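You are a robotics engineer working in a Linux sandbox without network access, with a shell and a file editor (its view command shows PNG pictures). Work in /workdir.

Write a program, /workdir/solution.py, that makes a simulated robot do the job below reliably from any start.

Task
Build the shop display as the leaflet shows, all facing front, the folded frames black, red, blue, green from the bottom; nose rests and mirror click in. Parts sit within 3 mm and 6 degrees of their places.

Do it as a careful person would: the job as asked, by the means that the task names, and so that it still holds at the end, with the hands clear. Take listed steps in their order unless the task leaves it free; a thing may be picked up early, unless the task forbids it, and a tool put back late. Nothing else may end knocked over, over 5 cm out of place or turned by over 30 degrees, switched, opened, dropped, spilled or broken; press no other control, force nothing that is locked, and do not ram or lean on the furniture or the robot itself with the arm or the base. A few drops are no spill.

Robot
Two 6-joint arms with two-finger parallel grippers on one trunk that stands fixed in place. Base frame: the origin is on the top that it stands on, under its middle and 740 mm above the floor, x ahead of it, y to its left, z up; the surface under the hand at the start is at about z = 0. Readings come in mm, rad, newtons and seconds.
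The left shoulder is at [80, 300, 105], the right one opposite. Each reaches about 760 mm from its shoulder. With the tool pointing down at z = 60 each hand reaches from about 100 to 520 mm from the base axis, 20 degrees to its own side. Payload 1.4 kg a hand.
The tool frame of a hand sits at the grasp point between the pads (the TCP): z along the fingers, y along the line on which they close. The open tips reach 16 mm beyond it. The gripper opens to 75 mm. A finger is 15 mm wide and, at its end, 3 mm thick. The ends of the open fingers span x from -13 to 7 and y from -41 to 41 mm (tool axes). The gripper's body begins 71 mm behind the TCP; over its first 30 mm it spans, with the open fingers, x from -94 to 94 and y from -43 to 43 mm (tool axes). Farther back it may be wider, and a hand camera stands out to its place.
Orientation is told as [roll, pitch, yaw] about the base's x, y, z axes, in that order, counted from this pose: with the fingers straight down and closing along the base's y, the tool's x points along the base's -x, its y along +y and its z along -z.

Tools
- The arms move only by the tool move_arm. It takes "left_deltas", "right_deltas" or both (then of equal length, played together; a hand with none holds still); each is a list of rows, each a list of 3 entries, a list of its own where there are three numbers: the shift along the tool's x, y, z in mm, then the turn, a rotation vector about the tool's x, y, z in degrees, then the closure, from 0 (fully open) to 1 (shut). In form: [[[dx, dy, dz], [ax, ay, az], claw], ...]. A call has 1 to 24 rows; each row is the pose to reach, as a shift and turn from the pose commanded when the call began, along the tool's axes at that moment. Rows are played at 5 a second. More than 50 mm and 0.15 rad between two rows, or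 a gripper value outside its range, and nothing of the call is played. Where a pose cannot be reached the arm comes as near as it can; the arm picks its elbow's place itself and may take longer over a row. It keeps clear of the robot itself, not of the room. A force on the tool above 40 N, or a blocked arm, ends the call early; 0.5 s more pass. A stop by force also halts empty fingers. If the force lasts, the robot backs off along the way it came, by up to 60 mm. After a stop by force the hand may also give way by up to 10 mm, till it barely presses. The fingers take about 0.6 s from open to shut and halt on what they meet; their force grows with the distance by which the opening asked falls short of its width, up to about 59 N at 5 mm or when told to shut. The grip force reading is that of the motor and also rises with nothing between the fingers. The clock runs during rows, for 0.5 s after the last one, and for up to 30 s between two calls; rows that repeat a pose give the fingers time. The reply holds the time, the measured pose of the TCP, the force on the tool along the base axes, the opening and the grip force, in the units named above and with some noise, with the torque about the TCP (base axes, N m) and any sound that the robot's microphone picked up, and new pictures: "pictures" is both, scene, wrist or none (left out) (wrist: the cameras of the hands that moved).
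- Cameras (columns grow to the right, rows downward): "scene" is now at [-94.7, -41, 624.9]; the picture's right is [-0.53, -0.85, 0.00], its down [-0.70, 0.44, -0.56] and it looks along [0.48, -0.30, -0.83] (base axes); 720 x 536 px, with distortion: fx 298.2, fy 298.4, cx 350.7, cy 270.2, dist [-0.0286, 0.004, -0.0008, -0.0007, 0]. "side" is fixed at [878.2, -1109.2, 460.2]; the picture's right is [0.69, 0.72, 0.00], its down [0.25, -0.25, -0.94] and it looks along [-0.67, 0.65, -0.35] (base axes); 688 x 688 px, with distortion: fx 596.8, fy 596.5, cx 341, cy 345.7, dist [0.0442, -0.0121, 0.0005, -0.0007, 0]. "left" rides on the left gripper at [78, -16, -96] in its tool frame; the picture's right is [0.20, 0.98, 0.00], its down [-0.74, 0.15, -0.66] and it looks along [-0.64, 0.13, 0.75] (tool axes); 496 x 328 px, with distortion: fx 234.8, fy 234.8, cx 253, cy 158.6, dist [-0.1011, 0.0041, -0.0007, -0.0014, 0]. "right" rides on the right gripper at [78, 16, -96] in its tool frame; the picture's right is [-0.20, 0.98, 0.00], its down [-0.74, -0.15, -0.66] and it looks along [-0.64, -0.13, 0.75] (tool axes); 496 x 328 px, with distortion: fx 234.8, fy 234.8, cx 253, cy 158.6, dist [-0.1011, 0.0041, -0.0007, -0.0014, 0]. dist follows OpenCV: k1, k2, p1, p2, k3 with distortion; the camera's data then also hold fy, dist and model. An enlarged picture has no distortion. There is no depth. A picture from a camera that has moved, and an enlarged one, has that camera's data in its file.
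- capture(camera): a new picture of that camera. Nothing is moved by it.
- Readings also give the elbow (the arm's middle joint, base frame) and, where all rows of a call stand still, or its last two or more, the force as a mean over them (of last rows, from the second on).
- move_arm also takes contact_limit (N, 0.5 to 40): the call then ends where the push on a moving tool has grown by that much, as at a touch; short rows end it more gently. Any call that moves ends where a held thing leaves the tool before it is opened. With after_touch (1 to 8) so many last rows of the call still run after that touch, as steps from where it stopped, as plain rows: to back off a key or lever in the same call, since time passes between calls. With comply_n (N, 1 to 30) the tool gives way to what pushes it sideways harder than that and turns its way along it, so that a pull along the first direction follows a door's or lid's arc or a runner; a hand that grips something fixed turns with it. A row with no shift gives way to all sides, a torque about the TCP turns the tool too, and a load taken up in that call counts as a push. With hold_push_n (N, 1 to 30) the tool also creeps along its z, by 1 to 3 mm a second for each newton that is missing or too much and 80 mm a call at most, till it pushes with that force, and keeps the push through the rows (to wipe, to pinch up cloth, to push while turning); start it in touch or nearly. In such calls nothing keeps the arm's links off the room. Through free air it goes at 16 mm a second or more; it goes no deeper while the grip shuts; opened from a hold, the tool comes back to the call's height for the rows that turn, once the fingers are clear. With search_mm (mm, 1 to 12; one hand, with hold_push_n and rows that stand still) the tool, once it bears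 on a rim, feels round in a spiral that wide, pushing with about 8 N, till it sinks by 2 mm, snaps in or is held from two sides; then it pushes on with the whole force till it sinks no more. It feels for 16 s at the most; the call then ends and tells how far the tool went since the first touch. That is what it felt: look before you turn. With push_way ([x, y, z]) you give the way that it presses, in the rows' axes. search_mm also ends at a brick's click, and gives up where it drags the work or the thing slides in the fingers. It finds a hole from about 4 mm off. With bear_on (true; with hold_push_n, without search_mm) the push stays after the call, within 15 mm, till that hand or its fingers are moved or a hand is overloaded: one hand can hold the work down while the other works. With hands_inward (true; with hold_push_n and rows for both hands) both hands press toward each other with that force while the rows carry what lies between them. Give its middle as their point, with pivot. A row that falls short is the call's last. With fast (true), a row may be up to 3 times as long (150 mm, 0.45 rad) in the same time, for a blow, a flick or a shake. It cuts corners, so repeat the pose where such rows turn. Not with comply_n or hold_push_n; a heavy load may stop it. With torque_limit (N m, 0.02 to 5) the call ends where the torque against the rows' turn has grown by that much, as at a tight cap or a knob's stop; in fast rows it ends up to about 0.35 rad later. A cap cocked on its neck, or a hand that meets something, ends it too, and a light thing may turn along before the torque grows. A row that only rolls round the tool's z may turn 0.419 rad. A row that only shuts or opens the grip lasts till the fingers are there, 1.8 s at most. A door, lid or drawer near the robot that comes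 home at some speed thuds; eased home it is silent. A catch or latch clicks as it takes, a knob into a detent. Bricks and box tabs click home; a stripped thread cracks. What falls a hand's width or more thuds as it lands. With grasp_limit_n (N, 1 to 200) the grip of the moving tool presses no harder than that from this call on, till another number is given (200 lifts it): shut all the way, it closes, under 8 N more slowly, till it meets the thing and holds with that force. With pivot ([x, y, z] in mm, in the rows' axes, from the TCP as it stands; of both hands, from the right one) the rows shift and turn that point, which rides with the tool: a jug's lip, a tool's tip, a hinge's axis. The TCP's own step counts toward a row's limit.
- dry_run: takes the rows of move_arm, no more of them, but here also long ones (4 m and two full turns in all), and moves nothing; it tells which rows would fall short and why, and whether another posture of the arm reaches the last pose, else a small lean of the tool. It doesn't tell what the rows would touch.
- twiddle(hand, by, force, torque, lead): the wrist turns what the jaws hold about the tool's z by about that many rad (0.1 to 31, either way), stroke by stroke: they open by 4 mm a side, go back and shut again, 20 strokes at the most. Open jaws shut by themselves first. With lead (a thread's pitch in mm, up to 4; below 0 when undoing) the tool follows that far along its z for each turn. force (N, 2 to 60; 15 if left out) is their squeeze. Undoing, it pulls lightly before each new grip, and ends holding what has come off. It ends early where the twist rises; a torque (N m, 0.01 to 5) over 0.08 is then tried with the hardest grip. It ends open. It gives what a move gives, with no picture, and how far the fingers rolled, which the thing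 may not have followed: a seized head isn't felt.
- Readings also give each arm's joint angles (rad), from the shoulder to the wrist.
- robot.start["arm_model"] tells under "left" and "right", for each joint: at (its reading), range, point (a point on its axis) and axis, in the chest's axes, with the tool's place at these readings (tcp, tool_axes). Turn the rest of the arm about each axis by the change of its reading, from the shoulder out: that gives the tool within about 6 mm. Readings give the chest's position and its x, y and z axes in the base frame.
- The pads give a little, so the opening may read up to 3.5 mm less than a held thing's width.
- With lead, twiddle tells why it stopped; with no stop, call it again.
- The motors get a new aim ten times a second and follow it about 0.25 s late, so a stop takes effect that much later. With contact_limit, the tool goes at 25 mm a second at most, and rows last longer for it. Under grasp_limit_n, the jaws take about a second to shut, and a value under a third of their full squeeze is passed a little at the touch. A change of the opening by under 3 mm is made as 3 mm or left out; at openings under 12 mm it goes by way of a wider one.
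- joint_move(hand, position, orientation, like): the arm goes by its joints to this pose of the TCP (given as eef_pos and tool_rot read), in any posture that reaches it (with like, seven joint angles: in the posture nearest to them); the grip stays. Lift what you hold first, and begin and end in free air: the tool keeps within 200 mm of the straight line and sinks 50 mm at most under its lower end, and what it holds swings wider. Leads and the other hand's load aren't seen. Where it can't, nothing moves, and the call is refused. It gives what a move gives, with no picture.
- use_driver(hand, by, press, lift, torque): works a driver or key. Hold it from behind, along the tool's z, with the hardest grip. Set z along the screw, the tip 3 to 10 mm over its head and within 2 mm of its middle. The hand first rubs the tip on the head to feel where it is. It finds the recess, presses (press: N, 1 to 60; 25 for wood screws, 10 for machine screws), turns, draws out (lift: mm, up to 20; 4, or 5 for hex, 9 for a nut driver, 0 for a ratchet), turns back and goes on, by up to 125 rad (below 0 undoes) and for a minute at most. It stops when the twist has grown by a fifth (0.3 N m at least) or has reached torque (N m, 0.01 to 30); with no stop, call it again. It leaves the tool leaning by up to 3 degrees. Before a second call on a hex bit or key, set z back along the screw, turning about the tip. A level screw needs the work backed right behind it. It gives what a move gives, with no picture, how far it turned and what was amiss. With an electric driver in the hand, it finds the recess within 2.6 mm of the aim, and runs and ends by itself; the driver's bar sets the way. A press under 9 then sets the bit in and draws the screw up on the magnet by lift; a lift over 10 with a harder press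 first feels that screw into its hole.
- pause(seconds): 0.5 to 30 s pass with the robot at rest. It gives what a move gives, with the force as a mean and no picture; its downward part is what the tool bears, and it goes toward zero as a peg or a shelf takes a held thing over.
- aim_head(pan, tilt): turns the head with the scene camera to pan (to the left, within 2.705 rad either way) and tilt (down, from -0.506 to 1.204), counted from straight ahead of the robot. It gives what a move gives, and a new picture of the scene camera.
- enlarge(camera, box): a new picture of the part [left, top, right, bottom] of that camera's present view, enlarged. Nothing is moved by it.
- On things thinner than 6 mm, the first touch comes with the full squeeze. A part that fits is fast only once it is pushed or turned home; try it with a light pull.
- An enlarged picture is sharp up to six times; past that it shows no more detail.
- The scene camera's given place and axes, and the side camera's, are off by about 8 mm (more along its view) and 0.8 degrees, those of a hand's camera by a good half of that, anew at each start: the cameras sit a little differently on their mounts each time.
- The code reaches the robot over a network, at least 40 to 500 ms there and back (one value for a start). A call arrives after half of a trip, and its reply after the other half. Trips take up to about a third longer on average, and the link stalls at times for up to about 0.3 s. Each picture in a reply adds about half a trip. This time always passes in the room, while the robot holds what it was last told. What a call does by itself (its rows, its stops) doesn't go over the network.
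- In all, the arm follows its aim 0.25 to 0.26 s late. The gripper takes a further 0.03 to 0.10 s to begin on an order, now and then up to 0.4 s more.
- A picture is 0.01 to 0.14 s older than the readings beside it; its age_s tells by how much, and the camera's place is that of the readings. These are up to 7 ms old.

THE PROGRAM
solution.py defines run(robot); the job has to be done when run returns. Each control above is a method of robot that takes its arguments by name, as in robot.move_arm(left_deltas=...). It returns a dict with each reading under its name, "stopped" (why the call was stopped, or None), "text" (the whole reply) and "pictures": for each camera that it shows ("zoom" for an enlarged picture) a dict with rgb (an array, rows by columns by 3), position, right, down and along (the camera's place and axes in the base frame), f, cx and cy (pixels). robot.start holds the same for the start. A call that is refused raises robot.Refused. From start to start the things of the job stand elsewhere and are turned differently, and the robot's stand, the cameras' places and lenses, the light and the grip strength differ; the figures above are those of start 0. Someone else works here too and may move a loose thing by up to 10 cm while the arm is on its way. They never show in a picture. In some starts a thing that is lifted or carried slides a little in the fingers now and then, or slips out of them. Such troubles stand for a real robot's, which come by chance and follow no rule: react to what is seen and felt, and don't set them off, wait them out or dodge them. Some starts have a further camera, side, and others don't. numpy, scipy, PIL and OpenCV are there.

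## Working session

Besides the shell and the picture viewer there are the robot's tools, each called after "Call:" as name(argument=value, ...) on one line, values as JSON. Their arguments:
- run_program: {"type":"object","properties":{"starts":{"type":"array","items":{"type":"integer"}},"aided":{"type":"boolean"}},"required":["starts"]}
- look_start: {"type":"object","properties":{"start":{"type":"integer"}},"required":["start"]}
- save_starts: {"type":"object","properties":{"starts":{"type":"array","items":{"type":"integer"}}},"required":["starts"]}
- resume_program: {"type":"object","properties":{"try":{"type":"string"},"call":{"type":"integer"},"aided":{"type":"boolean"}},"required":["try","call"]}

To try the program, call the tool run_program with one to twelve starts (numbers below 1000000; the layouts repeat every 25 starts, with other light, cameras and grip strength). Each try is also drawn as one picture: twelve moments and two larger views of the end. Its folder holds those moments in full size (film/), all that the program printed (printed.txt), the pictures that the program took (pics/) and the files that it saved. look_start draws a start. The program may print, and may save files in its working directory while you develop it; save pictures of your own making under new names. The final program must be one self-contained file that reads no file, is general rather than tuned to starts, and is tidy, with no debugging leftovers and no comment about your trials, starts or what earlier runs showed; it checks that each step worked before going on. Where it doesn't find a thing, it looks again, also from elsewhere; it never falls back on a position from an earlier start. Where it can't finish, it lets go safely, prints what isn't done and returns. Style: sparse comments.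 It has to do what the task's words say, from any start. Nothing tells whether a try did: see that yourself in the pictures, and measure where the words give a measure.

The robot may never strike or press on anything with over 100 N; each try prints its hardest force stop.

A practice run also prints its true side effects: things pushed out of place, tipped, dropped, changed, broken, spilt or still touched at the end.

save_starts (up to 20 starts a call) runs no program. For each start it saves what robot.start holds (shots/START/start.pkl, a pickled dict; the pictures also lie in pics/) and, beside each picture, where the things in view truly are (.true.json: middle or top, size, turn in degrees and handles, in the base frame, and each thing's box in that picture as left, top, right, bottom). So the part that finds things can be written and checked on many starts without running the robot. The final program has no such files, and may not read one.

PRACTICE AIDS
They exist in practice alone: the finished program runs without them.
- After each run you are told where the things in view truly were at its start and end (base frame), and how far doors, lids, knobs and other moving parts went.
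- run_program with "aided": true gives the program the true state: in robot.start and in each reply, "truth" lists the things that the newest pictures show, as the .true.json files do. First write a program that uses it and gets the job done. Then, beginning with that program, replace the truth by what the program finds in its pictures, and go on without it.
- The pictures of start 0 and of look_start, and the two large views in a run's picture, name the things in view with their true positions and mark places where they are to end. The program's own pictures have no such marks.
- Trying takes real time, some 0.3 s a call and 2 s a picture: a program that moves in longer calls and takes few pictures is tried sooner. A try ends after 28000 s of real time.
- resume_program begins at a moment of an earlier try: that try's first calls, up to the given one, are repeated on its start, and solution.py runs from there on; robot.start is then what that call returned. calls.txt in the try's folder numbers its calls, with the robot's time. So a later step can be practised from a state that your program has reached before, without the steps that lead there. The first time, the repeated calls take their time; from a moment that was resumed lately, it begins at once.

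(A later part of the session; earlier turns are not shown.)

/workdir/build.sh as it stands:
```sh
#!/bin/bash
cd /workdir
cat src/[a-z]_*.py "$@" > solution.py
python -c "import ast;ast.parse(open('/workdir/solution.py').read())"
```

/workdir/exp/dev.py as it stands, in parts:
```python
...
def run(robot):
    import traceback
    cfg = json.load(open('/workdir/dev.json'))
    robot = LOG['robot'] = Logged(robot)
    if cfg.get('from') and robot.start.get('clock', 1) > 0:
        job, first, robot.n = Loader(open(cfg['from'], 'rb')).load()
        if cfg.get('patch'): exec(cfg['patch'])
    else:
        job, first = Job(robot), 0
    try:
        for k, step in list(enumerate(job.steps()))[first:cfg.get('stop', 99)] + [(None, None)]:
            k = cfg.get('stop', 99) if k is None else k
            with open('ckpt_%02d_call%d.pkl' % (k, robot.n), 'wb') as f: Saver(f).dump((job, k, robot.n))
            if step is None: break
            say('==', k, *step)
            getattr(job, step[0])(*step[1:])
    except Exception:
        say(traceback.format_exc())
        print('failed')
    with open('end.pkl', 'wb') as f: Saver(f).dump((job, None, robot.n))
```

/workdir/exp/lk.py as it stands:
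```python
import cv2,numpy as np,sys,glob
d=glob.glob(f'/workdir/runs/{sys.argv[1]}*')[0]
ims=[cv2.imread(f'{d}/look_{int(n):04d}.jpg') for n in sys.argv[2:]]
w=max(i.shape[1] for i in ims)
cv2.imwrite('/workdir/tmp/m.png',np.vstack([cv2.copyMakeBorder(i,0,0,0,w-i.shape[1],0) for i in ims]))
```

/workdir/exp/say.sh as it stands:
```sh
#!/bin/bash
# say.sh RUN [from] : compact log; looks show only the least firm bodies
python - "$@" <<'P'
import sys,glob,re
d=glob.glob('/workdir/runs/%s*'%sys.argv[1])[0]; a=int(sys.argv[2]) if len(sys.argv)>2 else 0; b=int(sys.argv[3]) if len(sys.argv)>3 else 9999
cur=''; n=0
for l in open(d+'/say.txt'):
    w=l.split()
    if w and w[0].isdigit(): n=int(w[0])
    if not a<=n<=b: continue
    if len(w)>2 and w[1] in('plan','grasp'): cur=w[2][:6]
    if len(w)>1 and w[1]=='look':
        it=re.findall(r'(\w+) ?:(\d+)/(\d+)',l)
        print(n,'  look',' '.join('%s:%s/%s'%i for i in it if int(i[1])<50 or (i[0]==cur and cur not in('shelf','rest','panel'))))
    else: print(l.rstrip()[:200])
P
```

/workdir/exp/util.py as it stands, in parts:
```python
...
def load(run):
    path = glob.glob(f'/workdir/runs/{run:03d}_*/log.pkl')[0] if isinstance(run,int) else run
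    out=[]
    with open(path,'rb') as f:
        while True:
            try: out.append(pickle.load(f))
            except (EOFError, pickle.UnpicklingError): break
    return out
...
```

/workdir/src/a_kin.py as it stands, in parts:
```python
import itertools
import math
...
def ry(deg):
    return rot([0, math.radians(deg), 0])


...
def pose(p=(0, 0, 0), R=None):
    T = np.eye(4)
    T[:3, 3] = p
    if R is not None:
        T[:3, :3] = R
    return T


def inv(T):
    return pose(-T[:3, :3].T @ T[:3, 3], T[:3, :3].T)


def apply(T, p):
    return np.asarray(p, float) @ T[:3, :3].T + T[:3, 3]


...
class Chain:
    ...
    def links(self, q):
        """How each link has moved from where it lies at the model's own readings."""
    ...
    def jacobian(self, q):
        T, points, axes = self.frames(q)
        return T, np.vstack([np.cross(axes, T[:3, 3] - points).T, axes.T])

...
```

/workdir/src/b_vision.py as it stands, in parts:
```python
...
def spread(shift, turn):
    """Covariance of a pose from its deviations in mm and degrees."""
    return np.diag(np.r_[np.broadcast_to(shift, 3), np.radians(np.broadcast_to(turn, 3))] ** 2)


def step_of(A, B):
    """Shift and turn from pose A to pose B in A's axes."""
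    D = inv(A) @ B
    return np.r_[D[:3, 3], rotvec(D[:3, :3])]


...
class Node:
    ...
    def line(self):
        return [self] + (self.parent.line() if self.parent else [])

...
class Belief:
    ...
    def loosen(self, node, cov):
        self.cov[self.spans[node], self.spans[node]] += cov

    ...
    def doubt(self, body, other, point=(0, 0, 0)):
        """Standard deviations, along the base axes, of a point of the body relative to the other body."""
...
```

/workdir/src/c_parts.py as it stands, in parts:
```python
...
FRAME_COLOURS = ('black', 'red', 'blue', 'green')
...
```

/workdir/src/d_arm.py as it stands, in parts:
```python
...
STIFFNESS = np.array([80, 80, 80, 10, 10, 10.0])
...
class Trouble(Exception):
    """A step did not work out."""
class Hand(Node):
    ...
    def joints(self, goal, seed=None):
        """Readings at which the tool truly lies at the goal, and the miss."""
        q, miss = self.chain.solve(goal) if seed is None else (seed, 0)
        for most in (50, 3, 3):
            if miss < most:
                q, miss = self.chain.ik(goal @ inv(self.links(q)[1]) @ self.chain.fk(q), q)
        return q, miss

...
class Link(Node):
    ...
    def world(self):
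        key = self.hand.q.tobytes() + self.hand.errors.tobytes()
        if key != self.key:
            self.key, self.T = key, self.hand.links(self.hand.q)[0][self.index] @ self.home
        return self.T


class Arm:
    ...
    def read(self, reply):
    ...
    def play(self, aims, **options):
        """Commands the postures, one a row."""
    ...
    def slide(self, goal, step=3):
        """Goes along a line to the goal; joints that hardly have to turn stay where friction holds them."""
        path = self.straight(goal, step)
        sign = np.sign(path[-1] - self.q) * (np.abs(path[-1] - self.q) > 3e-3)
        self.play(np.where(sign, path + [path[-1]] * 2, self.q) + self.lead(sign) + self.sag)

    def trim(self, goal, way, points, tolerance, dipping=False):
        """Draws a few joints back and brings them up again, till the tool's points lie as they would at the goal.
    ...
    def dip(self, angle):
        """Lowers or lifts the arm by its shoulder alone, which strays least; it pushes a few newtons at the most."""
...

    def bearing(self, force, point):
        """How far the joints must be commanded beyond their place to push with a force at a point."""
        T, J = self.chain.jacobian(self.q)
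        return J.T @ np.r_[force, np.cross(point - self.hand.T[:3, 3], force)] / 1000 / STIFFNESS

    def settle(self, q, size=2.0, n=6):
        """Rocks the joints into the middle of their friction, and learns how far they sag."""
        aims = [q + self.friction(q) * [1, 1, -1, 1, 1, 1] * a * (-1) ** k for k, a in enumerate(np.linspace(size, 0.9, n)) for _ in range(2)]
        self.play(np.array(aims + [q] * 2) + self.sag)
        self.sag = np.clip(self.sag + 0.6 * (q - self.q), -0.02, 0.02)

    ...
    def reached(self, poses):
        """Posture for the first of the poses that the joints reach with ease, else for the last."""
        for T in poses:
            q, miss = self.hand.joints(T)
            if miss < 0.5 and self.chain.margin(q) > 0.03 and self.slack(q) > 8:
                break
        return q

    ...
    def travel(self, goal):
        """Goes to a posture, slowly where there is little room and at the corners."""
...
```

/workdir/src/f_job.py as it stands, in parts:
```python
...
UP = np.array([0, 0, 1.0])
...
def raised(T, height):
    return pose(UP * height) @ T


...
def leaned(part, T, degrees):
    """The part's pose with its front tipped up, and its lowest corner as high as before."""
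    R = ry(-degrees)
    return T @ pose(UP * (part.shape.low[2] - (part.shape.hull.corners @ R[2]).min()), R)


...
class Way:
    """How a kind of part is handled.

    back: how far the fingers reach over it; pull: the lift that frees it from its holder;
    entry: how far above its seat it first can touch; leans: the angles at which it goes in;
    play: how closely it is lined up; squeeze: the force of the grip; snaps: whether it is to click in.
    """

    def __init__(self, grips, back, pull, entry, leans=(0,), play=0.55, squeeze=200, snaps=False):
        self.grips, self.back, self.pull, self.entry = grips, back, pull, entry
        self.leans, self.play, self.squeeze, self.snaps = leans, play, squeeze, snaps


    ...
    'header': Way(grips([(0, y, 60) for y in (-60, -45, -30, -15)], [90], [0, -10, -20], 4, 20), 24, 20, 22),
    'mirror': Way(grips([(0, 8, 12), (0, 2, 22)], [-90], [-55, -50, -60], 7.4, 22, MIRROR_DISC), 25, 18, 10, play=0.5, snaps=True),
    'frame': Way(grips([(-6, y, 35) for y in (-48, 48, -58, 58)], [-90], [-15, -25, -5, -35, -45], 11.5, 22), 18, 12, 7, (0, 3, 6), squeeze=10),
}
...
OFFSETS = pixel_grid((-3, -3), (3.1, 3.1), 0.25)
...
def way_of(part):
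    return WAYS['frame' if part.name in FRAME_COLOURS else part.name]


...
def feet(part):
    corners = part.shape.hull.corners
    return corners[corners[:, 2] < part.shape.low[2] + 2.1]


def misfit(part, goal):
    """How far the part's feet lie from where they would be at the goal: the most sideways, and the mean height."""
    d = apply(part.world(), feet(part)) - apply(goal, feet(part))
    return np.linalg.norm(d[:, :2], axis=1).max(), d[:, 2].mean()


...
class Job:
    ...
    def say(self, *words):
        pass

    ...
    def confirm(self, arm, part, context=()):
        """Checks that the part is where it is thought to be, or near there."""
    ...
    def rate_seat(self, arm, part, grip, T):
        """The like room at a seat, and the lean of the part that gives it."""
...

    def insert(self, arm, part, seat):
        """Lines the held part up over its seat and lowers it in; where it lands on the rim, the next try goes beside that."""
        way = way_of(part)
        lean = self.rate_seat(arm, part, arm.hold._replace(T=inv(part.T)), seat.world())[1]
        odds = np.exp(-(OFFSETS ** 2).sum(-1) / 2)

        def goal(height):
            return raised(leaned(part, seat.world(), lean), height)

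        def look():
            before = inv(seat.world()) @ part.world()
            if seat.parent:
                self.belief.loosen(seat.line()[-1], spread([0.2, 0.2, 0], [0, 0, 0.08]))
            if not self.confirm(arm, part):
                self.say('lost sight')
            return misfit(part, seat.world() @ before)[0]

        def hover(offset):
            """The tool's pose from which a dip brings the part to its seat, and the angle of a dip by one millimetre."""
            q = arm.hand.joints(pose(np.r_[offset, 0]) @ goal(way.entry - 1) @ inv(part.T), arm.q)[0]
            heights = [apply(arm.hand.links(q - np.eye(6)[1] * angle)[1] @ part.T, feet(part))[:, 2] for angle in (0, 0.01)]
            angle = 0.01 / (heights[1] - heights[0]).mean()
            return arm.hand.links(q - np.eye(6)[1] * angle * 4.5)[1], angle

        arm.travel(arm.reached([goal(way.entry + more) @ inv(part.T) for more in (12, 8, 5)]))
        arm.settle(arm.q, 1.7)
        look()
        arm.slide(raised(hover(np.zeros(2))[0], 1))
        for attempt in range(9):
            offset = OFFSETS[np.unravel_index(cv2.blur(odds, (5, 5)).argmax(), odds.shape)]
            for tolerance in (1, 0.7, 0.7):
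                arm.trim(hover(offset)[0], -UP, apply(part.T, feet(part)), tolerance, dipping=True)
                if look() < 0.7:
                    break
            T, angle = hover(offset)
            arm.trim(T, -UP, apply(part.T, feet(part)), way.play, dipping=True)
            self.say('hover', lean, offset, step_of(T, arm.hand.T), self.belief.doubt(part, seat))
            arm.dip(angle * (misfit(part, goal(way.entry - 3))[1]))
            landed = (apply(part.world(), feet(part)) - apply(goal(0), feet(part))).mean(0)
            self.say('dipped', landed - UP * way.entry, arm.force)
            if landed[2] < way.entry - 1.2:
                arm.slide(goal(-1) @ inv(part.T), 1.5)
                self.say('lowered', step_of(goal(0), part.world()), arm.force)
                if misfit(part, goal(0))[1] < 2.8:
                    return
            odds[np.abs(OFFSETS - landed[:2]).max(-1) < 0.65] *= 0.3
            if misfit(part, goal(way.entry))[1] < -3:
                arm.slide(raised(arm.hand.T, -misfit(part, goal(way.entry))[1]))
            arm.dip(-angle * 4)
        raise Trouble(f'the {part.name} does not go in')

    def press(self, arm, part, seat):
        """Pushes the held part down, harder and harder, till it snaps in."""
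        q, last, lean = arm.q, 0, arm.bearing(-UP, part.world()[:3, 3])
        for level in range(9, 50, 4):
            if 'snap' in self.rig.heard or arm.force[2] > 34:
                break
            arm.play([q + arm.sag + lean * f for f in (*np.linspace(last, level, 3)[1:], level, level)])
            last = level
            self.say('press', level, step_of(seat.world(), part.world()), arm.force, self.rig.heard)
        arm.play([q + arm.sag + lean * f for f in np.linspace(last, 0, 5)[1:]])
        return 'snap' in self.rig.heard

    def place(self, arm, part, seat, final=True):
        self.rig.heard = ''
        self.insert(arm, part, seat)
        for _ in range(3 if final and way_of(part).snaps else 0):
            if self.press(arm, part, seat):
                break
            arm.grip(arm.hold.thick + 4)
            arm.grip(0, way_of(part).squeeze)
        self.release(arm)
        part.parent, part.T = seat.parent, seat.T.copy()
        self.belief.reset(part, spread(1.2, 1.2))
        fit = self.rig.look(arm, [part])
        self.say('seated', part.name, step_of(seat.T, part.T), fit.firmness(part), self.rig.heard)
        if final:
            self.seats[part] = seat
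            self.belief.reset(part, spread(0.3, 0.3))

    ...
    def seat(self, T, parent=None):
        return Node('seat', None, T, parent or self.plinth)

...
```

```bash
cd /workdir/exp && python - <<'P'
from util import *
L=load(glob.glob('/workdir/runs/025*/log.pkl')[0])
c=0
for e in L:
    if 'clock' in e['r'] and e['n']>=13:
        r=e['r']
        print(e['n'],e['name'],len(e['kw'].get('left_deltas',[])),'%.1f'%(r['clock']-c),r['left_wrist_force'],r.get('left_mean force'),r['stopped'] or '', r['text'].split('\n')[-1][:200] if 'hold_push_n' in e['kw'] or 'comply_n' in e['kw'] else '')
    c=e['r'].get('clock',c)
P
```

```text
13 move_arm 4 1.6 [0.7, -1.0, 5.7] [0.61, -0.84, 6.38]  
14 move_arm 10 2.7 [-0.1, -0.1, 8.0] [0.0, -0.7, 6.79]  
15 move_arm 4 1.5 [-1.0, 2.8, 0.4] None  
16 move_arm 10 2.8 [0.7, -1.0, 7.5] [0.41, -0.61, 7.23]  
17 move_arm 4 1.6 [0.6, -3.0, 1.0] None  
18 move_arm 10 2.7 [0.7, -2.4, 11.1] [0.96, -2.44, 10.74]  
19 move_arm 4 1.6 [1.1, -1.4, 1.0] None  
20 move_arm 10 2.8 [-0.3, 1.7, 9.1] [-0.1, 0.48, 8.96]  
21 move_arm 4 1.5 [-0.4, 1.3, -0.2] None  
22 move_arm 10 3.2 [-0.5, 1.7, 3.2] [-0.68, 1.38, 10.59] stopped in row 10 (left hand): the arm was blocked (hand on something outside); the commanded pose is now the measured one 
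23 joint_move 0 0.9 [0.3, -0.4, 0.8] None  
24 move_arm 2 1.2 [0.3, -1.5, 1.8] None  
25 move_arm 10 2.7 [-0.4, 0.7, 11.6] [0.29, -0.64, 10.77]  stops so far: 1
26 move_arm 4 1.5 [-0.3, 1.8, 0.6] None  
27 move_arm 10 3.3 [-0.1, 0.2, 3.9] [-1.34, 2.42, 19.92] stopped in row 10 (left hand): the arm was blocked (hand on something outside); the commanded pose is now the measured one stopped in row 10 (left hand): the arm was blocked (hand on something outside); the commanded pose is now the measured one
28 joint_move 0 0.9 [0.8, 0.0, 1.1] None  
29 move_arm 2 1.2 [0.7, -1.6, 1.2] None  
30 move_arm 10 3.2 [-0.5, 1.3, 3.7] [-0.25, 0.11, 10.54] stopped in row 10 (left hand): the arm was blocked (hand on something outside); the commanded pose is now the measured one 
31 joint_move 0 0.9 [0.0, 0.2, 0.4] None  
32 move_arm 2 1.2 [1.1, -1.6, 0.2] None  
33 move_arm 10 3.2 [-0.7, 2.2, 3.9] [-0.45, 0.87, 10.6] stopped in row 10 (left hand): the arm was blocked (hand on something outside); the commanded pose is now the measured one 
34 joint_move 0 1.0 [0.7, -1.7, 1.4] None  
35 move_arm 2 1.3 [0.2, -2.1, 0.7] None  
36 move_arm 10 6.0 [-0.6, 0.9, 3.1] [-1.07, 2.08, 10.84] stopped in row 10 (left hand): the arm was blocked (hand on something outside); the commanded pose is now the measured one 
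37 joint_move 0 0.9 [0.9, -1.5, 0.7] None  
38 move_arm 2 1.2 [0.0, -0.6, 1.5] None  
39 move_arm 10 2.7 [-1.6, 2.8, 15.2] [-1.9, 3.08, 15.54]  stops so far: 5
40 joint_move 0 1.0 [-1.0, 0.7, 2.8] None  
41 move_arm 2 1.2 [-1.7, 3.0, -0.2] None  
42 move_arm 10 2.3 [0.0, 0.6, 6.0] [-3.05, 6.05, 25.96] stopped in row 8 (left hand): the arm was blocked (hand on something outside); the commanded pose is now the measured one stopped in row 8 (left hand): the arm was blocked (hand on something outside); the commanded pose is now the measured one
43 joint_move 0 0.9 [1.0, -0.9, 1.5] None  
44 move_arm 2 1.2 [-1.9, 4.8, -0.6] None  
```

```bash
cd /workdir && python - <<'P'
s=open('src/f_job.py').read()
a=s.index("    def press(self"); b=s.index("    def place(self")
s=s[:a]+'''    def press(self, arm, part):
        """Pushes the held part down, each time harder, till it snaps in."""
        for force in range(13, 40, 5):
            if 'snap' not in self.rig.heard:
                arm.push(-UP * force, part.world()[:3, 3])
                self.say('press', force, part.world()[:3, 3], arm.force, self.rig.heard)
        return 'snap' in self.rig.heard

'''+s[b:]
s=s.replace("if self.press(arm, part, seat):","if self.press(arm, part):")
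s=s.replace("play=0.55, squeeze=200, snaps=False):","play=0.55, proud=2.8, squeeze=200, snaps=False):")
s=s.replace("self.leans, self.play, self.squeeze, self.snaps = leans, play, squeeze, snaps","self.leans, self.play, self.proud, self.squeeze, self.snaps = leans, play, proud, squeeze, snaps")
s=s.replace("play: how closely it is lined up; squeeze: the force of the grip; snaps: whether it is to click in.","play: how closely it is lined up; proud: how high it may stand once it is in;\n    squeeze: the force of the grip; snaps: whether it is to click in.")
s=s.replace("25, 18, 10, play=0.5, snaps=True)","25, 18, 12,\n                  play=0.7, proud=6, snaps=True)")
s=s.replace("[-15, -25, -5, -35, -45], 11.5, 22), 18, 12, 7, (0, 3, 6), squeeze=10)","[-15, -25, -5, -35, -45], 12.5, 23), 18, 12, 7, (0, 3, 6), squeeze=10)")
s=s.replace("if misfit(part, goal(0))[1] < 2.8:","if misfit(part, goal(0))[1] < way.proud:")
open('src/f_job.py','w').write(s)
s=open('src/d_arm.py').read()
a=s.index("    def bearing(self"); b=s.index("    def settle(self")
s=s[:a]+'''    def push(self, force, point):
        """Bears on a point for a moment: each joint is commanded beyond its place by as much as it gives under that force."""
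        J = self.chain.jacobian(self.q)[1]
        give = J.T @ np.r_[force, np.cross(point - self.hand.T[:3, 3], force)] / 1000 / STIFFNESS
        self.play(self.q + self.sag + np.outer(np.interp(range(1, 23), [0, 9, 11, 20], [0, 1, 1, 0]), give))

'''+s[b:]
open('src/d_arm.py','w').write(s)
import json
d=json.load(open('dev.json')); d['stop']=22; json.dump(d,open('dev.json','w'))
P
./build.sh exp/dev.py
```

```text
(no output)
```

Call:
resume_program(try="016_start0", call=665, aided=true)

```text
start 0: the program ran to its end; ended at 1320 s after 74 calls; force stops 0; side effects: cd mirror is still touched; picture: runs/026_start0/film.png
truly, at the start (base frame, mm): display plinth middle [316.0, -324.0, 10.0], turned 90.0 degrees; stepped side panel middle [283.0, -558.0, 91.0], turned 90.0 degrees; stepped side panel middle [283.0, -502.0, 91.0], turned 90.0 degrees; display shelf middle [400.0, -73.0, 6.0], turned 90.0 degrees; new square frame middle [275.0, -717.0, 21.0], turned 95.0 degrees; display shelf middle [336.0, -60.0, 6.0], turned 90.0 degrees; new oval frame middle [434.0, -629.0, 20.0], turned 92.0 degrees; display shelf middle [274.0, -72.0, 6.0], turned 89.0 degrees; new round frame middle [227.0, -694.0, 23.0], turned 79.0 degrees; display shelf middle [193.0, -58.0, 6.0], turned 88.0 degrees; new square frame middle [362.0, -717.0, 21.0], turned 94.0 degrees; header board middle [115.0, -65.0, 38.0], turned 90.0 degrees; name plate middle [115.0, -685.0, 21.0], turned 90.0 degrees; nose rest middle [205.0, 95.0, 20.0], turned 90.0 degrees; nose rest middle [270.0, 95.0, 20.0], turned 90.0 degrees; nose rest middle [335.0, 95.0, 20.0], turned 90.0 degrees
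truly, at the end (base frame, mm): display plinth middle [316.0, -324.0, 10.0], turned 90.0 degrees; stepped side panel middle [304.0, -422.0, 95.0], turned 90.0 degrees; stepped side panel middle [305.0, -256.0, 95.0], turned 90.0 degrees; display shelf middle [410.0, -340.0, 42.0], turned 90.0 degrees; new square frame middle [275.0, -717.0, 21.0], turned 95.0 degrees; display shelf middle [352.0, -339.0, 72.0], turned 90.0 degrees; new oval frame middle [434.0, -629.0, 20.0], turned 92.0 degrees; display shelf middle [294.0, -339.0, 102.0], turned 90.0 degrees; new round frame middle [227.0, -694.0, 23.0], turned 79.0 degrees; display shelf middle [236.0, -339.0, 132.0], turned 90.0 degrees; new square frame middle [240.0, -132.0, 21.0], turned -179.0 degrees; header board middle [189.0, -339.0, 194.0], turned 90.0 degrees; name plate middle [448.0, -341.0, 25.0], turned 90.0 degrees; nose rest middle [306.0, -339.0, 108.0], turned 89.0 degrees; nose rest middle [364.0, -339.0, 78.0], turned 89.0 degrees; nose rest middle [236.0, -338.0, 138.0], turned 88.0 degrees
failed
```

```bash
cd /workdir && exp/say.sh 026 | tail -90
```

```text
665 == 18 mirror
665 plan mirror 7.00 [149.43  94.37  13.57]
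672   look mirror:55/122 green:42/25
677   look mirror:59/123
681 grasp mirror [0.0 -0.8 -0.2 | 0.8 0.2 0.4]
682 closed 8.20
686   look mirror:54/129 green:15/34
686 held [-1.7 -1.0 0.2 | -0.2 0.6 0.1]
691   look mirror:50/110
696   look mirror:56/91 green:45/101
700   look mirror:56/97 green:44/103
708 hover 0 [0. 0.] [-0.3 0.5 1.2 | 0.5 0.3 -0.3] [0.6  0.55 0.53]
709 dipped [-0.54 -0.3  -0.99] [-1.4  2.5 -0.3]
716   look mirror:61/92
720   look mirror:58/92
722 hover 0 [0.75 0.  ] [-1.1 0.8 1.2 | 0.6 0.4 0.2] [0.46 0.41 0.45]
723 dipped [ 1.12 -0.18 -1.  ] [-1.4  3.1  0.3]
730   look mirror:56/97 green:43/103
730 hover 0 [0.   0.75] [1.0 1.0 3.0 | 0.7 0.7 -0.3] [0.41 0.38 0.45]
733 dipped [-1.29  0.02 -6.22] [-1.5  2.1 -1.1]
734 lowered [-1.8 -1.0 2.0 | -0.0 0.1 -0.3] [ 1.5 -3.2  2.8]
735 press 13 [ 230.65 -226.93   20.85] [-0.6  0.2 -0.6]
736 press 18 [ 230.2  -227.11   20.83] [-0.7  3.6 -0.4]
737 press 23 [ 230.31 -226.98   20.92] [-0.9  1.7 -0.5]
738 press 28 [ 230.14 -226.85   20.87] [-1.   1.6 -2.2]
739 Traceback (most recent call last):
  File "solution.py", line 1914, in run
    getattr(job, step[0])(*step[1:])
    ~~~~~~~~~~~~~~~~~~~~~^^^^^^^^^^^
  File "solution.py", line 1804, in mirror
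    self.fit(self.left, self.loose('mirror'), self.seat(SEATS['mirror']))
    ~~~~~~~~^^^^^^^^^^^^^^^^^^^^^^^^^^^^^^^^^^^^^^^^^^^^^^^^^^^^^^^^^^^^^
  File "solution.py", line 1731, in fit
    self.place(arm, part, seat)
    ~~~~~~~~~~^^^^^^^^^^^^^^^^^
  File "solution.py", line 1696, in place
    if self.press(arm, part):
       ~~~~~~~~~~^^^^^^^^^^^
  File "solution.py", line 1688, in press
    arm.push(-UP * force, part.world()[:3, 3])
    ~~~~~~~~^^^^^^^^^^^^^^^^^^^^^^^^^^^^^^^^^^
  File "solution.py", line 1017, in push
    self.play(self.q + self.sag + np.outer(np.interp(range(1, 23), [0, 9, 11, 20], [0, 1, 1, 0]), give))
    ~~~~~~~~~^^^^^^^^^^^^^^^^^^^^^^^^^^^^^^^^^^^^^^^^^^^^^^^^^^^^^^^^^^^^^^^^^^^^^^^^^^^^^^^^^^^^^^^^^^^
  File "solution.py", line 1864, in play
    try: _play(self, aims, **o)
         ~~~~~^^^^^^^^^^^^^^^^^
  File "solution.py", line 947, in play
    raise Trouble(f"the {self.side} arm was stopped: {reply['stopped']}")
<run_path>.Trouble: the left arm was stopped: stopped in row 11 (left hand): the arm was blocked; the commanded pose is now the measured one
```

```bash
cd /workdir/exp && python - <<'P'
from util import *
L=load(glob.glob('/workdir/runs/026*/log.pkl')[0])
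c=0
for e in L:
    if 'clock' in e['r'] and e['n']>=730:
        r=e['r']
        print(e['n'],e['name'],len(e['kw'].get('left_deltas',[])),'%.1f'%(r['clock']-c),r.get('left_eef_pos'),r.get('left_wrist_force'),r.get('left_mean force'),r.get('heard'),r['stopped'] or '')
    c=e['r'].get('clock',c)
print(r['text'])
L=load(glob.glob('/workdir/runs/014*/log.pkl')[0])
print([(e['n'],e['r']['heard']) for e in L if e['r'].get('heard')])
P
ls ../runs/026_start0 ../runs/026_start0/film; cat ../runs/026_start0/calls.txt | tail -5
```

```text
731 move_arm 6 4.0 [229.8, -200.8, 197.9] [-0.8, 2.2, -0.3] [-0.76, 1.54, -0.34] None 
732 move_arm 6 2.0 [229.4, -201.3, 195.9] [-0.9, 0.9, 0.0] [-0.51, 1.48, 0.06] None 
733 move_arm 6 1.9 [229.4, -203.0, 191.6] [-1.5, 2.1, -1.1] [-0.69, 1.86, -0.66] None 
734 move_arm 8 2.4 [227.0, -201.1, 187.2] [1.5, -3.2, 2.8] [1.49, -3.11, 2.57] None 
735 move_arm 22 5.1 [228.8, -200.6, 186.8] [-0.6, 0.2, -0.6] [-0.07, 0.88, 0.65] None 
736 move_arm 22 5.2 [228.6, -200.8, 186.8] [-0.7, 3.6, -0.4] [-1.17, 2.57, -0.12] None 
737 move_arm 22 5.2 [228.8, -200.6, 186.9] [-0.9, 1.7, -0.5] [-0.29, 1.78, 0.65] None 
738 move_arm 22 5.1 [229.1, -200.3, 186.8] [-1.0, 1.6, -2.2] [-0.6, 1.61, -0.27] None 
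739 move_arm 22 3.0 [227.1, -197.9, 181.3] [-0.8, -0.8, 0.2] None snap stopped in row 11 (left hand): the arm was blocked; the commanded pose is now the measured one
clock: 1319.8
left_eef_pos: [227.1, -197.9, 181.3]
left_tool_rot: [0.342, -0.874, -1.887]
left_wrist_force: [-0.8, -0.8, 0.2]
left_wrist_torque: [-0.56, -0.03, 0.02]
left_opening: 8.2
left_gripper_force: 59.4
left_joint angles: [1.223, 0.339, 0.0, 1.445, 0.449, 1.389, -0.414]
left_elbow: [97.1, 199.1, 353.8]
right_eef_pos: [219.7, -525.5, 200.3]
right_tool_rot: [-0.019, -0.26, -0.979]
right_wrist_force: [-0.1, -0.1, 0.0]
right_wrist_torque: [0.02, 0.03, 0.01]
right_opening: 19.9
right_gripper_force: 0.1
right_joint angles: [-0.942, -0.014, 0.0, 1.524, 1.372, 1.6, 0.035]
right_elbow: [70.2, -313.0, 369.0]
left joints allow a turn about the tool's z of: [1.571, -2.443]
chest position: [-0.0, 0.0, 104.9]
chest axes: [[1.0, 0.0, 0.0], [0.0, 1.0, 0.0], [0.0, 0.0, 1.0]]
head pan, tilt: [-0.56, 0.974]
heard: snap
stops so far: 1
stopped in row 11 (left hand): the arm was blocked; the commanded pose is now the measured one
[(284, 'snap'), (340, 'snap'), (389, 'snap'), (435, 'snap')]
../runs/026_start0:
calls.txt
ckpt_18_call665.pkl
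end.pkl
film
film.png
log.pkl
look_0672.jpg
look_0677.jpg
look_0686.jpg
look_0691.jpg
look_0696.jpg
look_0700.jpg
look_0716.jpg
look_0720.jpg
look_0730.jpg
pics
printed.txt
say.txt
solution.py
state_0672.pkl
state_0677.pkl
state_0686.pkl
state_0691.pkl
state_0696.pkl
state_0700.pkl
state_0716.pkl
state_0720.pkl
state_0730.pkl

../runs/026_start0/film:
00_1169s.png
01_1169s.png
02_1230s.png
03_1230s.png
04_1230s.png
05_1230s.png
06_1296s.png
07_1296s.png
08_1296s.png
09_1296s.png
10_1320s.png
11_1320s.png
735 1301.3 s move_arm
736 1306.5 s move_arm
737 1311.7 s move_arm
738 1316.8 s move_arm
739 1319.8 s move_arm
```

```bash
cd /workdir && python - <<'P'
s=open('src/f_job.py').read()
s=s.replace("for force in range(13, 40, 5):","for force in range(14, 52, 6):")
open('src/f_job.py','w').write(s)
s=open('src/d_arm.py').read()
s=s.replace("""        self.play(self.q + self.sag + np.outer(np.interp(range(1, 23), [0, 9, 11, 20], [0, 1, 1, 0]), give))
""","""        with contextlib.suppress(Trouble):
            self.play(self.q + self.sag + np.outer(np.interp(range(1, 25), [0, 11, 12, 23], [0, 1, 1, 0]), give))
""")
open('src/d_arm.py','w').write(s)
s=open('src/a_kin.py').read()
s=s.replace("import itertools","import contextlib\nimport itertools")
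open('src/a_kin.py','w').write(s)
P
./build.sh exp/dev.py
```

```text
(no output)
```

Call:
resume_program(try="016_start0", call=665, aided=true)

```text
start 0: the program ran to its end; ended at 1583 s after 218 calls; force stops 0; side effects: none; picture: runs/027_start0/film.png
truly, at the start (base frame, mm): display plinth middle [316.0, -324.0, 10.0], turned 90.0 degrees; stepped side panel middle [283.0, -558.0, 91.0], turned 90.0 degrees; stepped side panel middle [283.0, -502.0, 91.0], turned 90.0 degrees; display shelf middle [400.0, -73.0, 6.0], turned 90.0 degrees; new square frame middle [275.0, -717.0, 21.0], turned 95.0 degrees; display shelf middle [336.0, -60.0, 6.0], turned 90.0 degrees; new oval frame middle [434.0, -629.0, 20.0], turned 92.0 degrees; display shelf middle [274.0, -72.0, 6.0], turned 89.0 degrees; new round frame middle [227.0, -694.0, 23.0], turned 79.0 degrees; display shelf middle [193.0, -58.0, 6.0], turned 88.0 degrees; new square frame middle [362.0, -717.0, 21.0], turned 94.0 degrees; header board middle [115.0, -65.0, 38.0], turned 90.0 degrees; name plate middle [115.0, -685.0, 21.0], turned 90.0 degrees; nose rest middle [205.0, 95.0, 20.0], turned 90.0 degrees; nose rest middle [270.0, 95.0, 20.0], turned 90.0 degrees; nose rest middle [335.0, 95.0, 20.0], turned 90.0 degrees
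truly, at the end (base frame, mm): display plinth middle [316.0, -324.0, 10.0], turned 90.0 degrees; stepped side panel middle [304.0, -422.0, 95.0], turned 90.0 degrees; stepped side panel middle [305.0, -256.0, 95.0], turned 90.0 degrees; display shelf middle [410.0, -340.0, 42.0], turned 90.0 degrees; new square frame middle [419.0, -341.0, 63.0], turned 89.0 degrees; display shelf middle [352.0, -339.0, 72.0], turned 90.0 degrees; new oval frame middle [358.0, -341.0, 92.0], turned 89.0 degrees; display shelf middle [294.0, -339.0, 102.0], turned 90.0 degrees; new round frame middle [302.0, -340.0, 125.0], turned 89.0 degrees; display shelf middle [236.0, -339.0, 132.0], turned 90.0 degrees; new square frame middle [240.0, -132.0, 21.0], turned -179.0 degrees; header board middle [189.0, -339.0, 194.0], turned 90.0 degrees; name plate middle [448.0, -341.0, 25.0], turned 90.0 degrees; nose rest middle [306.0, -339.0, 108.0], turned 89.0 degrees; nose rest middle [364.0, -339.0, 78.0], turned 89.0 degrees; nose rest middle [236.0, -338.0, 138.0], turned 88.0 degrees
```

```bash
cd /workdir && exp/say.sh 027 | tail -120
```

```text
665 == 18 mirror
665 plan mirror 7.00 [149.43  94.37  13.57]
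672   look mirror:54/122 green:26/26
678   look mirror:55/125 green:43/25
682 grasp mirror [-0.0 -0.4 0.2 | 0.9 0.3 -0.1]
683 closed 8.20
687   look mirror:60/136
687 held [-2.9 -0.4 -0.6 | -0.1 1.1 0.1]
692   look mirror:49/105 green:49/118
700   look mirror:56/95
708   look mirror:64/93 green:44/103
715 hover 0 [0. 0.] [-0.8 -4.0 3.6 | -0.3 1.2 0.9] [0.58 0.55 0.55]
717 dipped [-1.3   0.25 -6.36] [ 0.1  3.3 -1.9]
718 lowered [1.1 -0.1 2.1 | 0.0 -0.4 0.0] [ 1.2 -3.   1.8]
719 press 14 [ 230.05 -226.9    21.21] [ 0.6  1.2 -1.6]
720 press 20 [ 229.14 -226.87   21.21] [-0.6  1.3 -0.7]
721 press 26 [ 228.81 -227.12   21.11] [-0.1  0.9 -0.5]
722 press 32 [ 228.94 -221.62   15.97] [-0.4 -0.7  0. ] snap
729   look mirror:54/85 green:49/118
729 seated mirror [-0.3 -0.0 -0.7 | 0.1 0.3 -1.0] 0.54 snap
729 == 19 frame 0
729 plan black 7.00 [ 273.15 -721.59    0.11]
739   look rack:44/22 black:82/157
751   look black:75/243
754 grasp black [0.4 -0.1 0.9 | -0.2 -0.3 0.4]
755 closed 14.70
760   look black:82/161
760 held [0.1 -0.7 0.5 | -0.2 -0.6 -1.8]
767   look black:68/350 header:31/86
774   look black:71/347 header:31/83
781 hover 0 [0. 0.] [-0.4 0.7 -1.2 | -0.4 -0.2 0.1] [0.34 0.35 0.34]
783 dipped [ 0.48 -0.85 -2.05] [ 0.6 -1.3  0.5]
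784 lowered [2.4 0.5 0.7 | -0.1 -0.5 0.1] [2.3 0.3 1.6]
791   look black:59/410 header:33/86
791 seated black [2.1 -0.4 0.4 | 0.1 0.4 0.0] 0.60
791 == 20 frame 1
791 plan red 4.06 [ 434.6  -636.75   -0.11]
797   look red:52/175
804   look red:53/185
806 grasp red [1.0 -0.1 -0.3 | -0.1 -0.2 0.3]
807 closed 12.40
812   look red:69/142
812 held [0.2 -1.8 -0.2 | 0.2 -0.2 -0.2]
818   look header:35/92 red:69/290
824   look plate:48/33 red:78/302
824 hover 3 [0. 0.] [-0.9 0.2 -0.3 | -0.0 0.3 -0.0] [0.24 0.26 0.26]
826 dipped [-0.15 -0.08 -2.93] [-1.3 -0.6  0. ]
827 lowered [-0.1 -1.0 0.1 | 0.0 -0.2 -0.3] [2.8 0.3 1.6]
834   look header:39/95 red:77/360
834 seated red [-1.3 -1.5 0.6 | 0.1 -0.0 -0.4] 0.77
834 == 21 frame 2
834 plan blue 7.00 [ 226.01 -698.24    0.06]
841   look blue:69/240
848   look rack:47/17 blue:67/261
852 grasp blue [-0.8 0.1 -0.6 | -1.2 0.1 -0.1]
853 closed 10.30
858   look blue:69/380
858 held [-1.4 1.3 -0.2 | 1.0 -0.2 1.5]
864   look header:37/540 blue:69/578 rest:17/40
869   look blue:74/560 rest:15/40 header:26/565
873   look blue:73/560 rest:15/40 header:25/562
873 hover 0 [0. 0.] [-0.2 -0.3 -2.0 | -0.4 -0.1 0.1] [0.22 0.24 0.21]
875 dipped [-0.57 -0.06 -4.62] [-1.1  0.9 -0.8]
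876 lowered [-0.3 -0.1 0.7 | -0.1 -0.1 -0.0] [ 2.1 -0.3  3.1]
883   look rest:44/40 blue:72/585 rest:11/43
883 seated blue [-0.1 -0.0 0.5 | 0.1 0.0 0.0] 0.72
```

```bash
cd /workdir/exp && python lk.py 027 729 883
```

```text
(no output)
```

View /workdir/tmp/m.png

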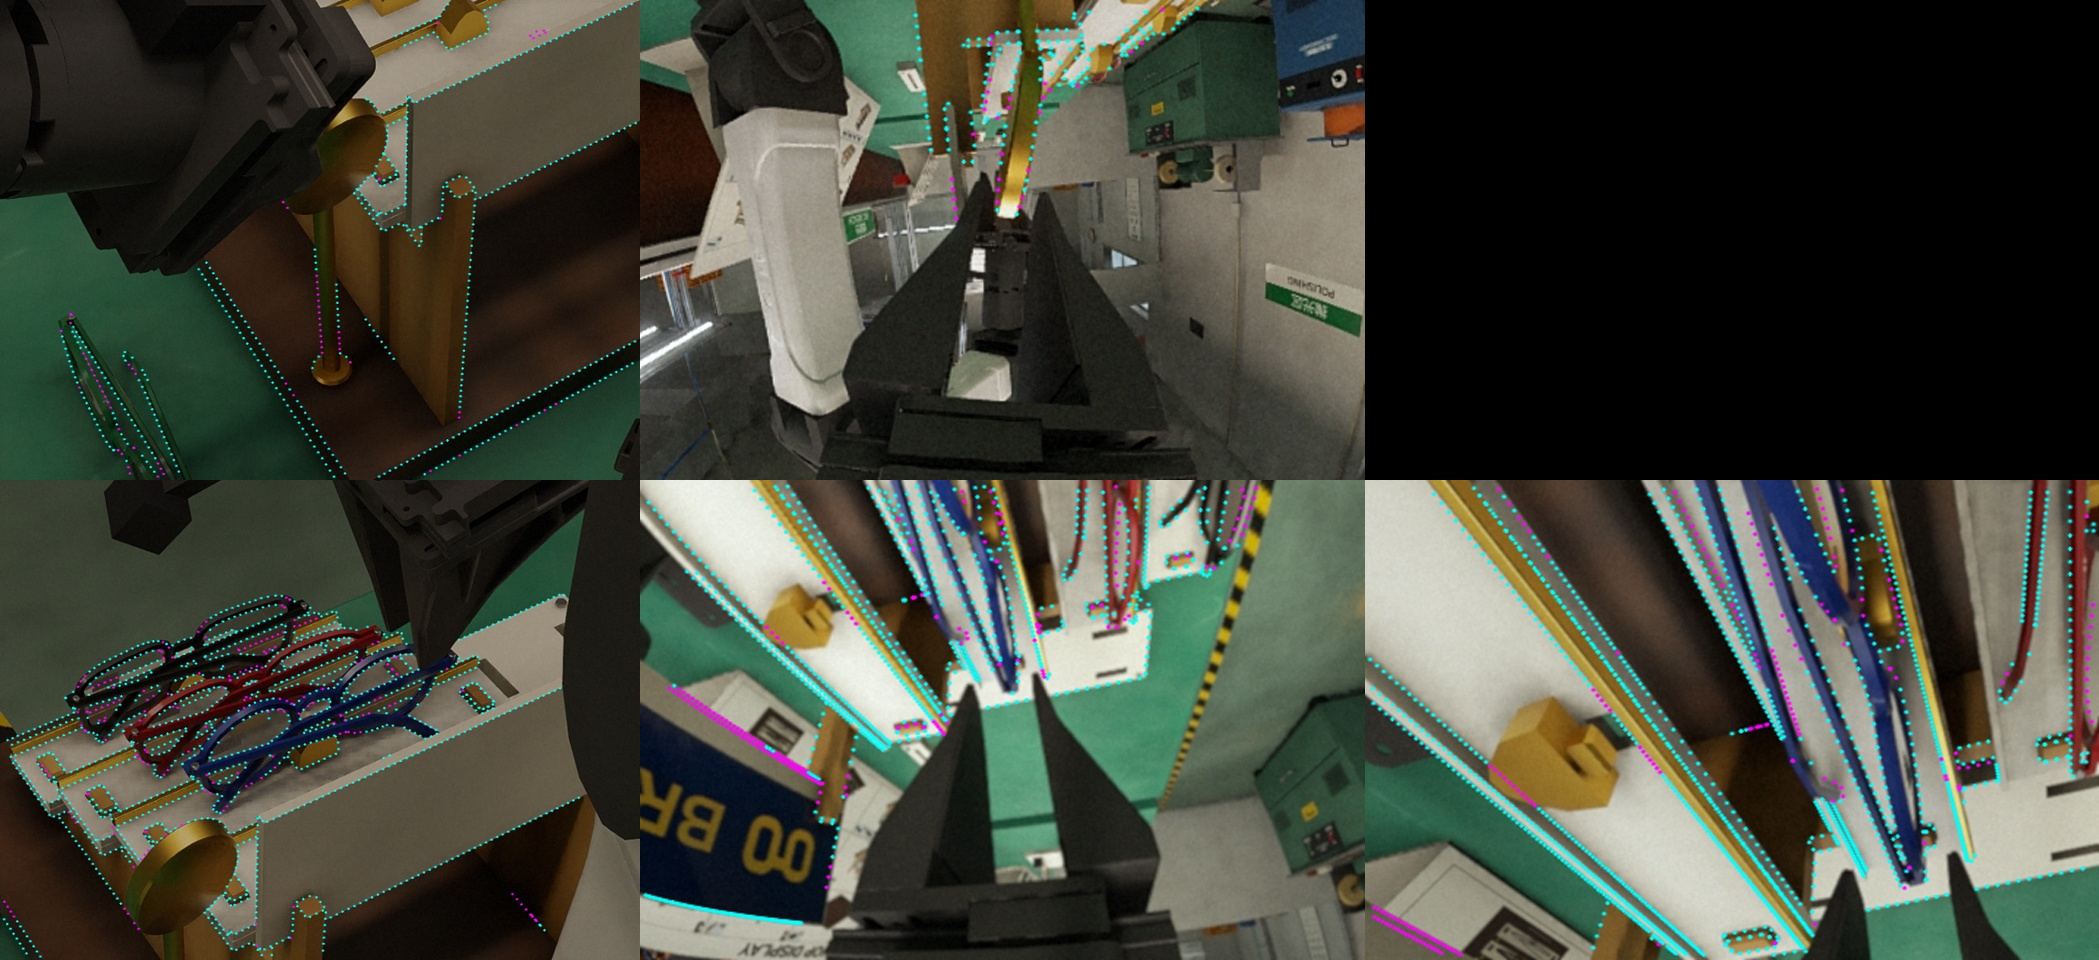

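```bash
cd /workdir && python - <<'P'
s=open('src/f_job.py').read()
s=s.replace("""    R = ry(-degrees)
    return T @ pose(UP * (part.shape.low[2] - (part.shape.hull.corners @ R[2]).min()), R)
""","""    R = ry(-degrees)
    return T @ pose([-R[0, 2] * part.shape.middle[2], 0, part.shape.low[2] - (part.shape.hull.corners @ R[2]).min()], R)
""")
a=s.index("    def insert(self"); b=s.index("    def press(self")
s=s[:a]+'''    def insert(self, arm, part, seat):
        """Lines the held part up over its seat and lowers it in; where it lands on the rim, the next try goes beside that."""
        way = way_of(part)
        lean = self.rate_seat(arm, part, arm.hold._replace(T=inv(part.T)), seat.world())[1]
        rim = way.entry if seat.parent and part.name not in FRAME_COLOURS else 0
        odds = np.exp(-(OFFSETS ** 2).sum(-1) / 2)

        def goal(height):
            return raised(leaned(part, seat.world(), lean), height)

        def look():
            before = inv(seat.world()) @ part.world()
            if seat.parent:
                self.belief.loosen(seat.line()[-1], spread([0.2, 0.2, 0], [0, 0, 0.08]))
            if not self.confirm(arm, part):
                self.say('lost sight')
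            return misfit(part, seat.world() @ before)[0]

        def hover(offset):
            """The tool's pose from which a dip brings the part to its seat, and the angle of a dip by one millimetre."""
            q = arm.hand.joints(pose(np.r_[offset, 0]) @ goal(max(rim - 1, 0)) @ inv(part.T), arm.q)[0]
            heights = [apply(arm.hand.links(q - np.eye(6)[1] * angle)[1] @ part.T, feet(part))[:, 2] for angle in (0, 0.01)]
            angle = 0.01 / (heights[1] - heights[0]).mean()
            return arm.hand.links(q - np.eye(6)[1] * angle * 4.5)[1], angle

        arm.travel(arm.reached([goal(way.entry + more) @ inv(part.T) for more in (12, 8, 5)]))
        arm.settle(arm.q, 1.7)
        look()
        arm.slide(raised(hover(np.zeros(2))[0], 1))
        for attempt in range(9):
            offset = OFFSETS[np.unravel_index(cv2.blur(odds, (5, 5)).argmax(), odds.shape)]
            for tolerance in (1, 0.7, 0.7) if seat.parent else ():
                arm.trim(hover(offset)[0], -UP, apply(part.T, feet(part)), tolerance, dipping=True)
                if look() < 0.7:
                    break
            T, angle = hover(offset)
            arm.trim(T, -UP, apply(part.T, feet(part)), way.play if seat.parent else 1.5, dipping=True)
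            self.say('hover', lean, offset, step_of(T, arm.hand.T), self.belief.doubt(part, seat))
            arm.dip(angle * misfit(part, goal(max(rim - 3, -1.5)))[1])
            landed = (apply(part.world(), feet(part)) - apply(goal(0), feet(part))).mean(0)
            self.say('dipped', landed - UP * rim, arm.force)
            if not rim and landed[2] < way.proud and (not seat.parent or misfit(part, goal(0))[0] < 1 + 0.25 * attempt):
                return
            if rim and landed[2] < rim - 1.2:
                arm.slide(goal(-1) @ inv(part.T), 1.5)
                self.say('lowered', step_of(goal(0), part.world()), arm.force)
                if misfit(part, goal(0))[1] < way.proud:
                    return
            if rim:
                odds[np.abs(OFFSETS - landed[:2]).max(-1) < 0.65] *= 0.3
            if misfit(part, goal(rim))[1] < -3:
                arm.slide(raised(arm.hand.T, -misfit(part, goal(rim))[1]))
            arm.dip(-angle * 4)
        raise Trouble(f'the {part.name} does not go in')

'''+s[b:]
open('src/f_job.py','w').write(s)
import json
json.dump({"stop":99},open('dev.json','w'))
P
./build.sh exp/dev.py
```

```text
(no output)
```

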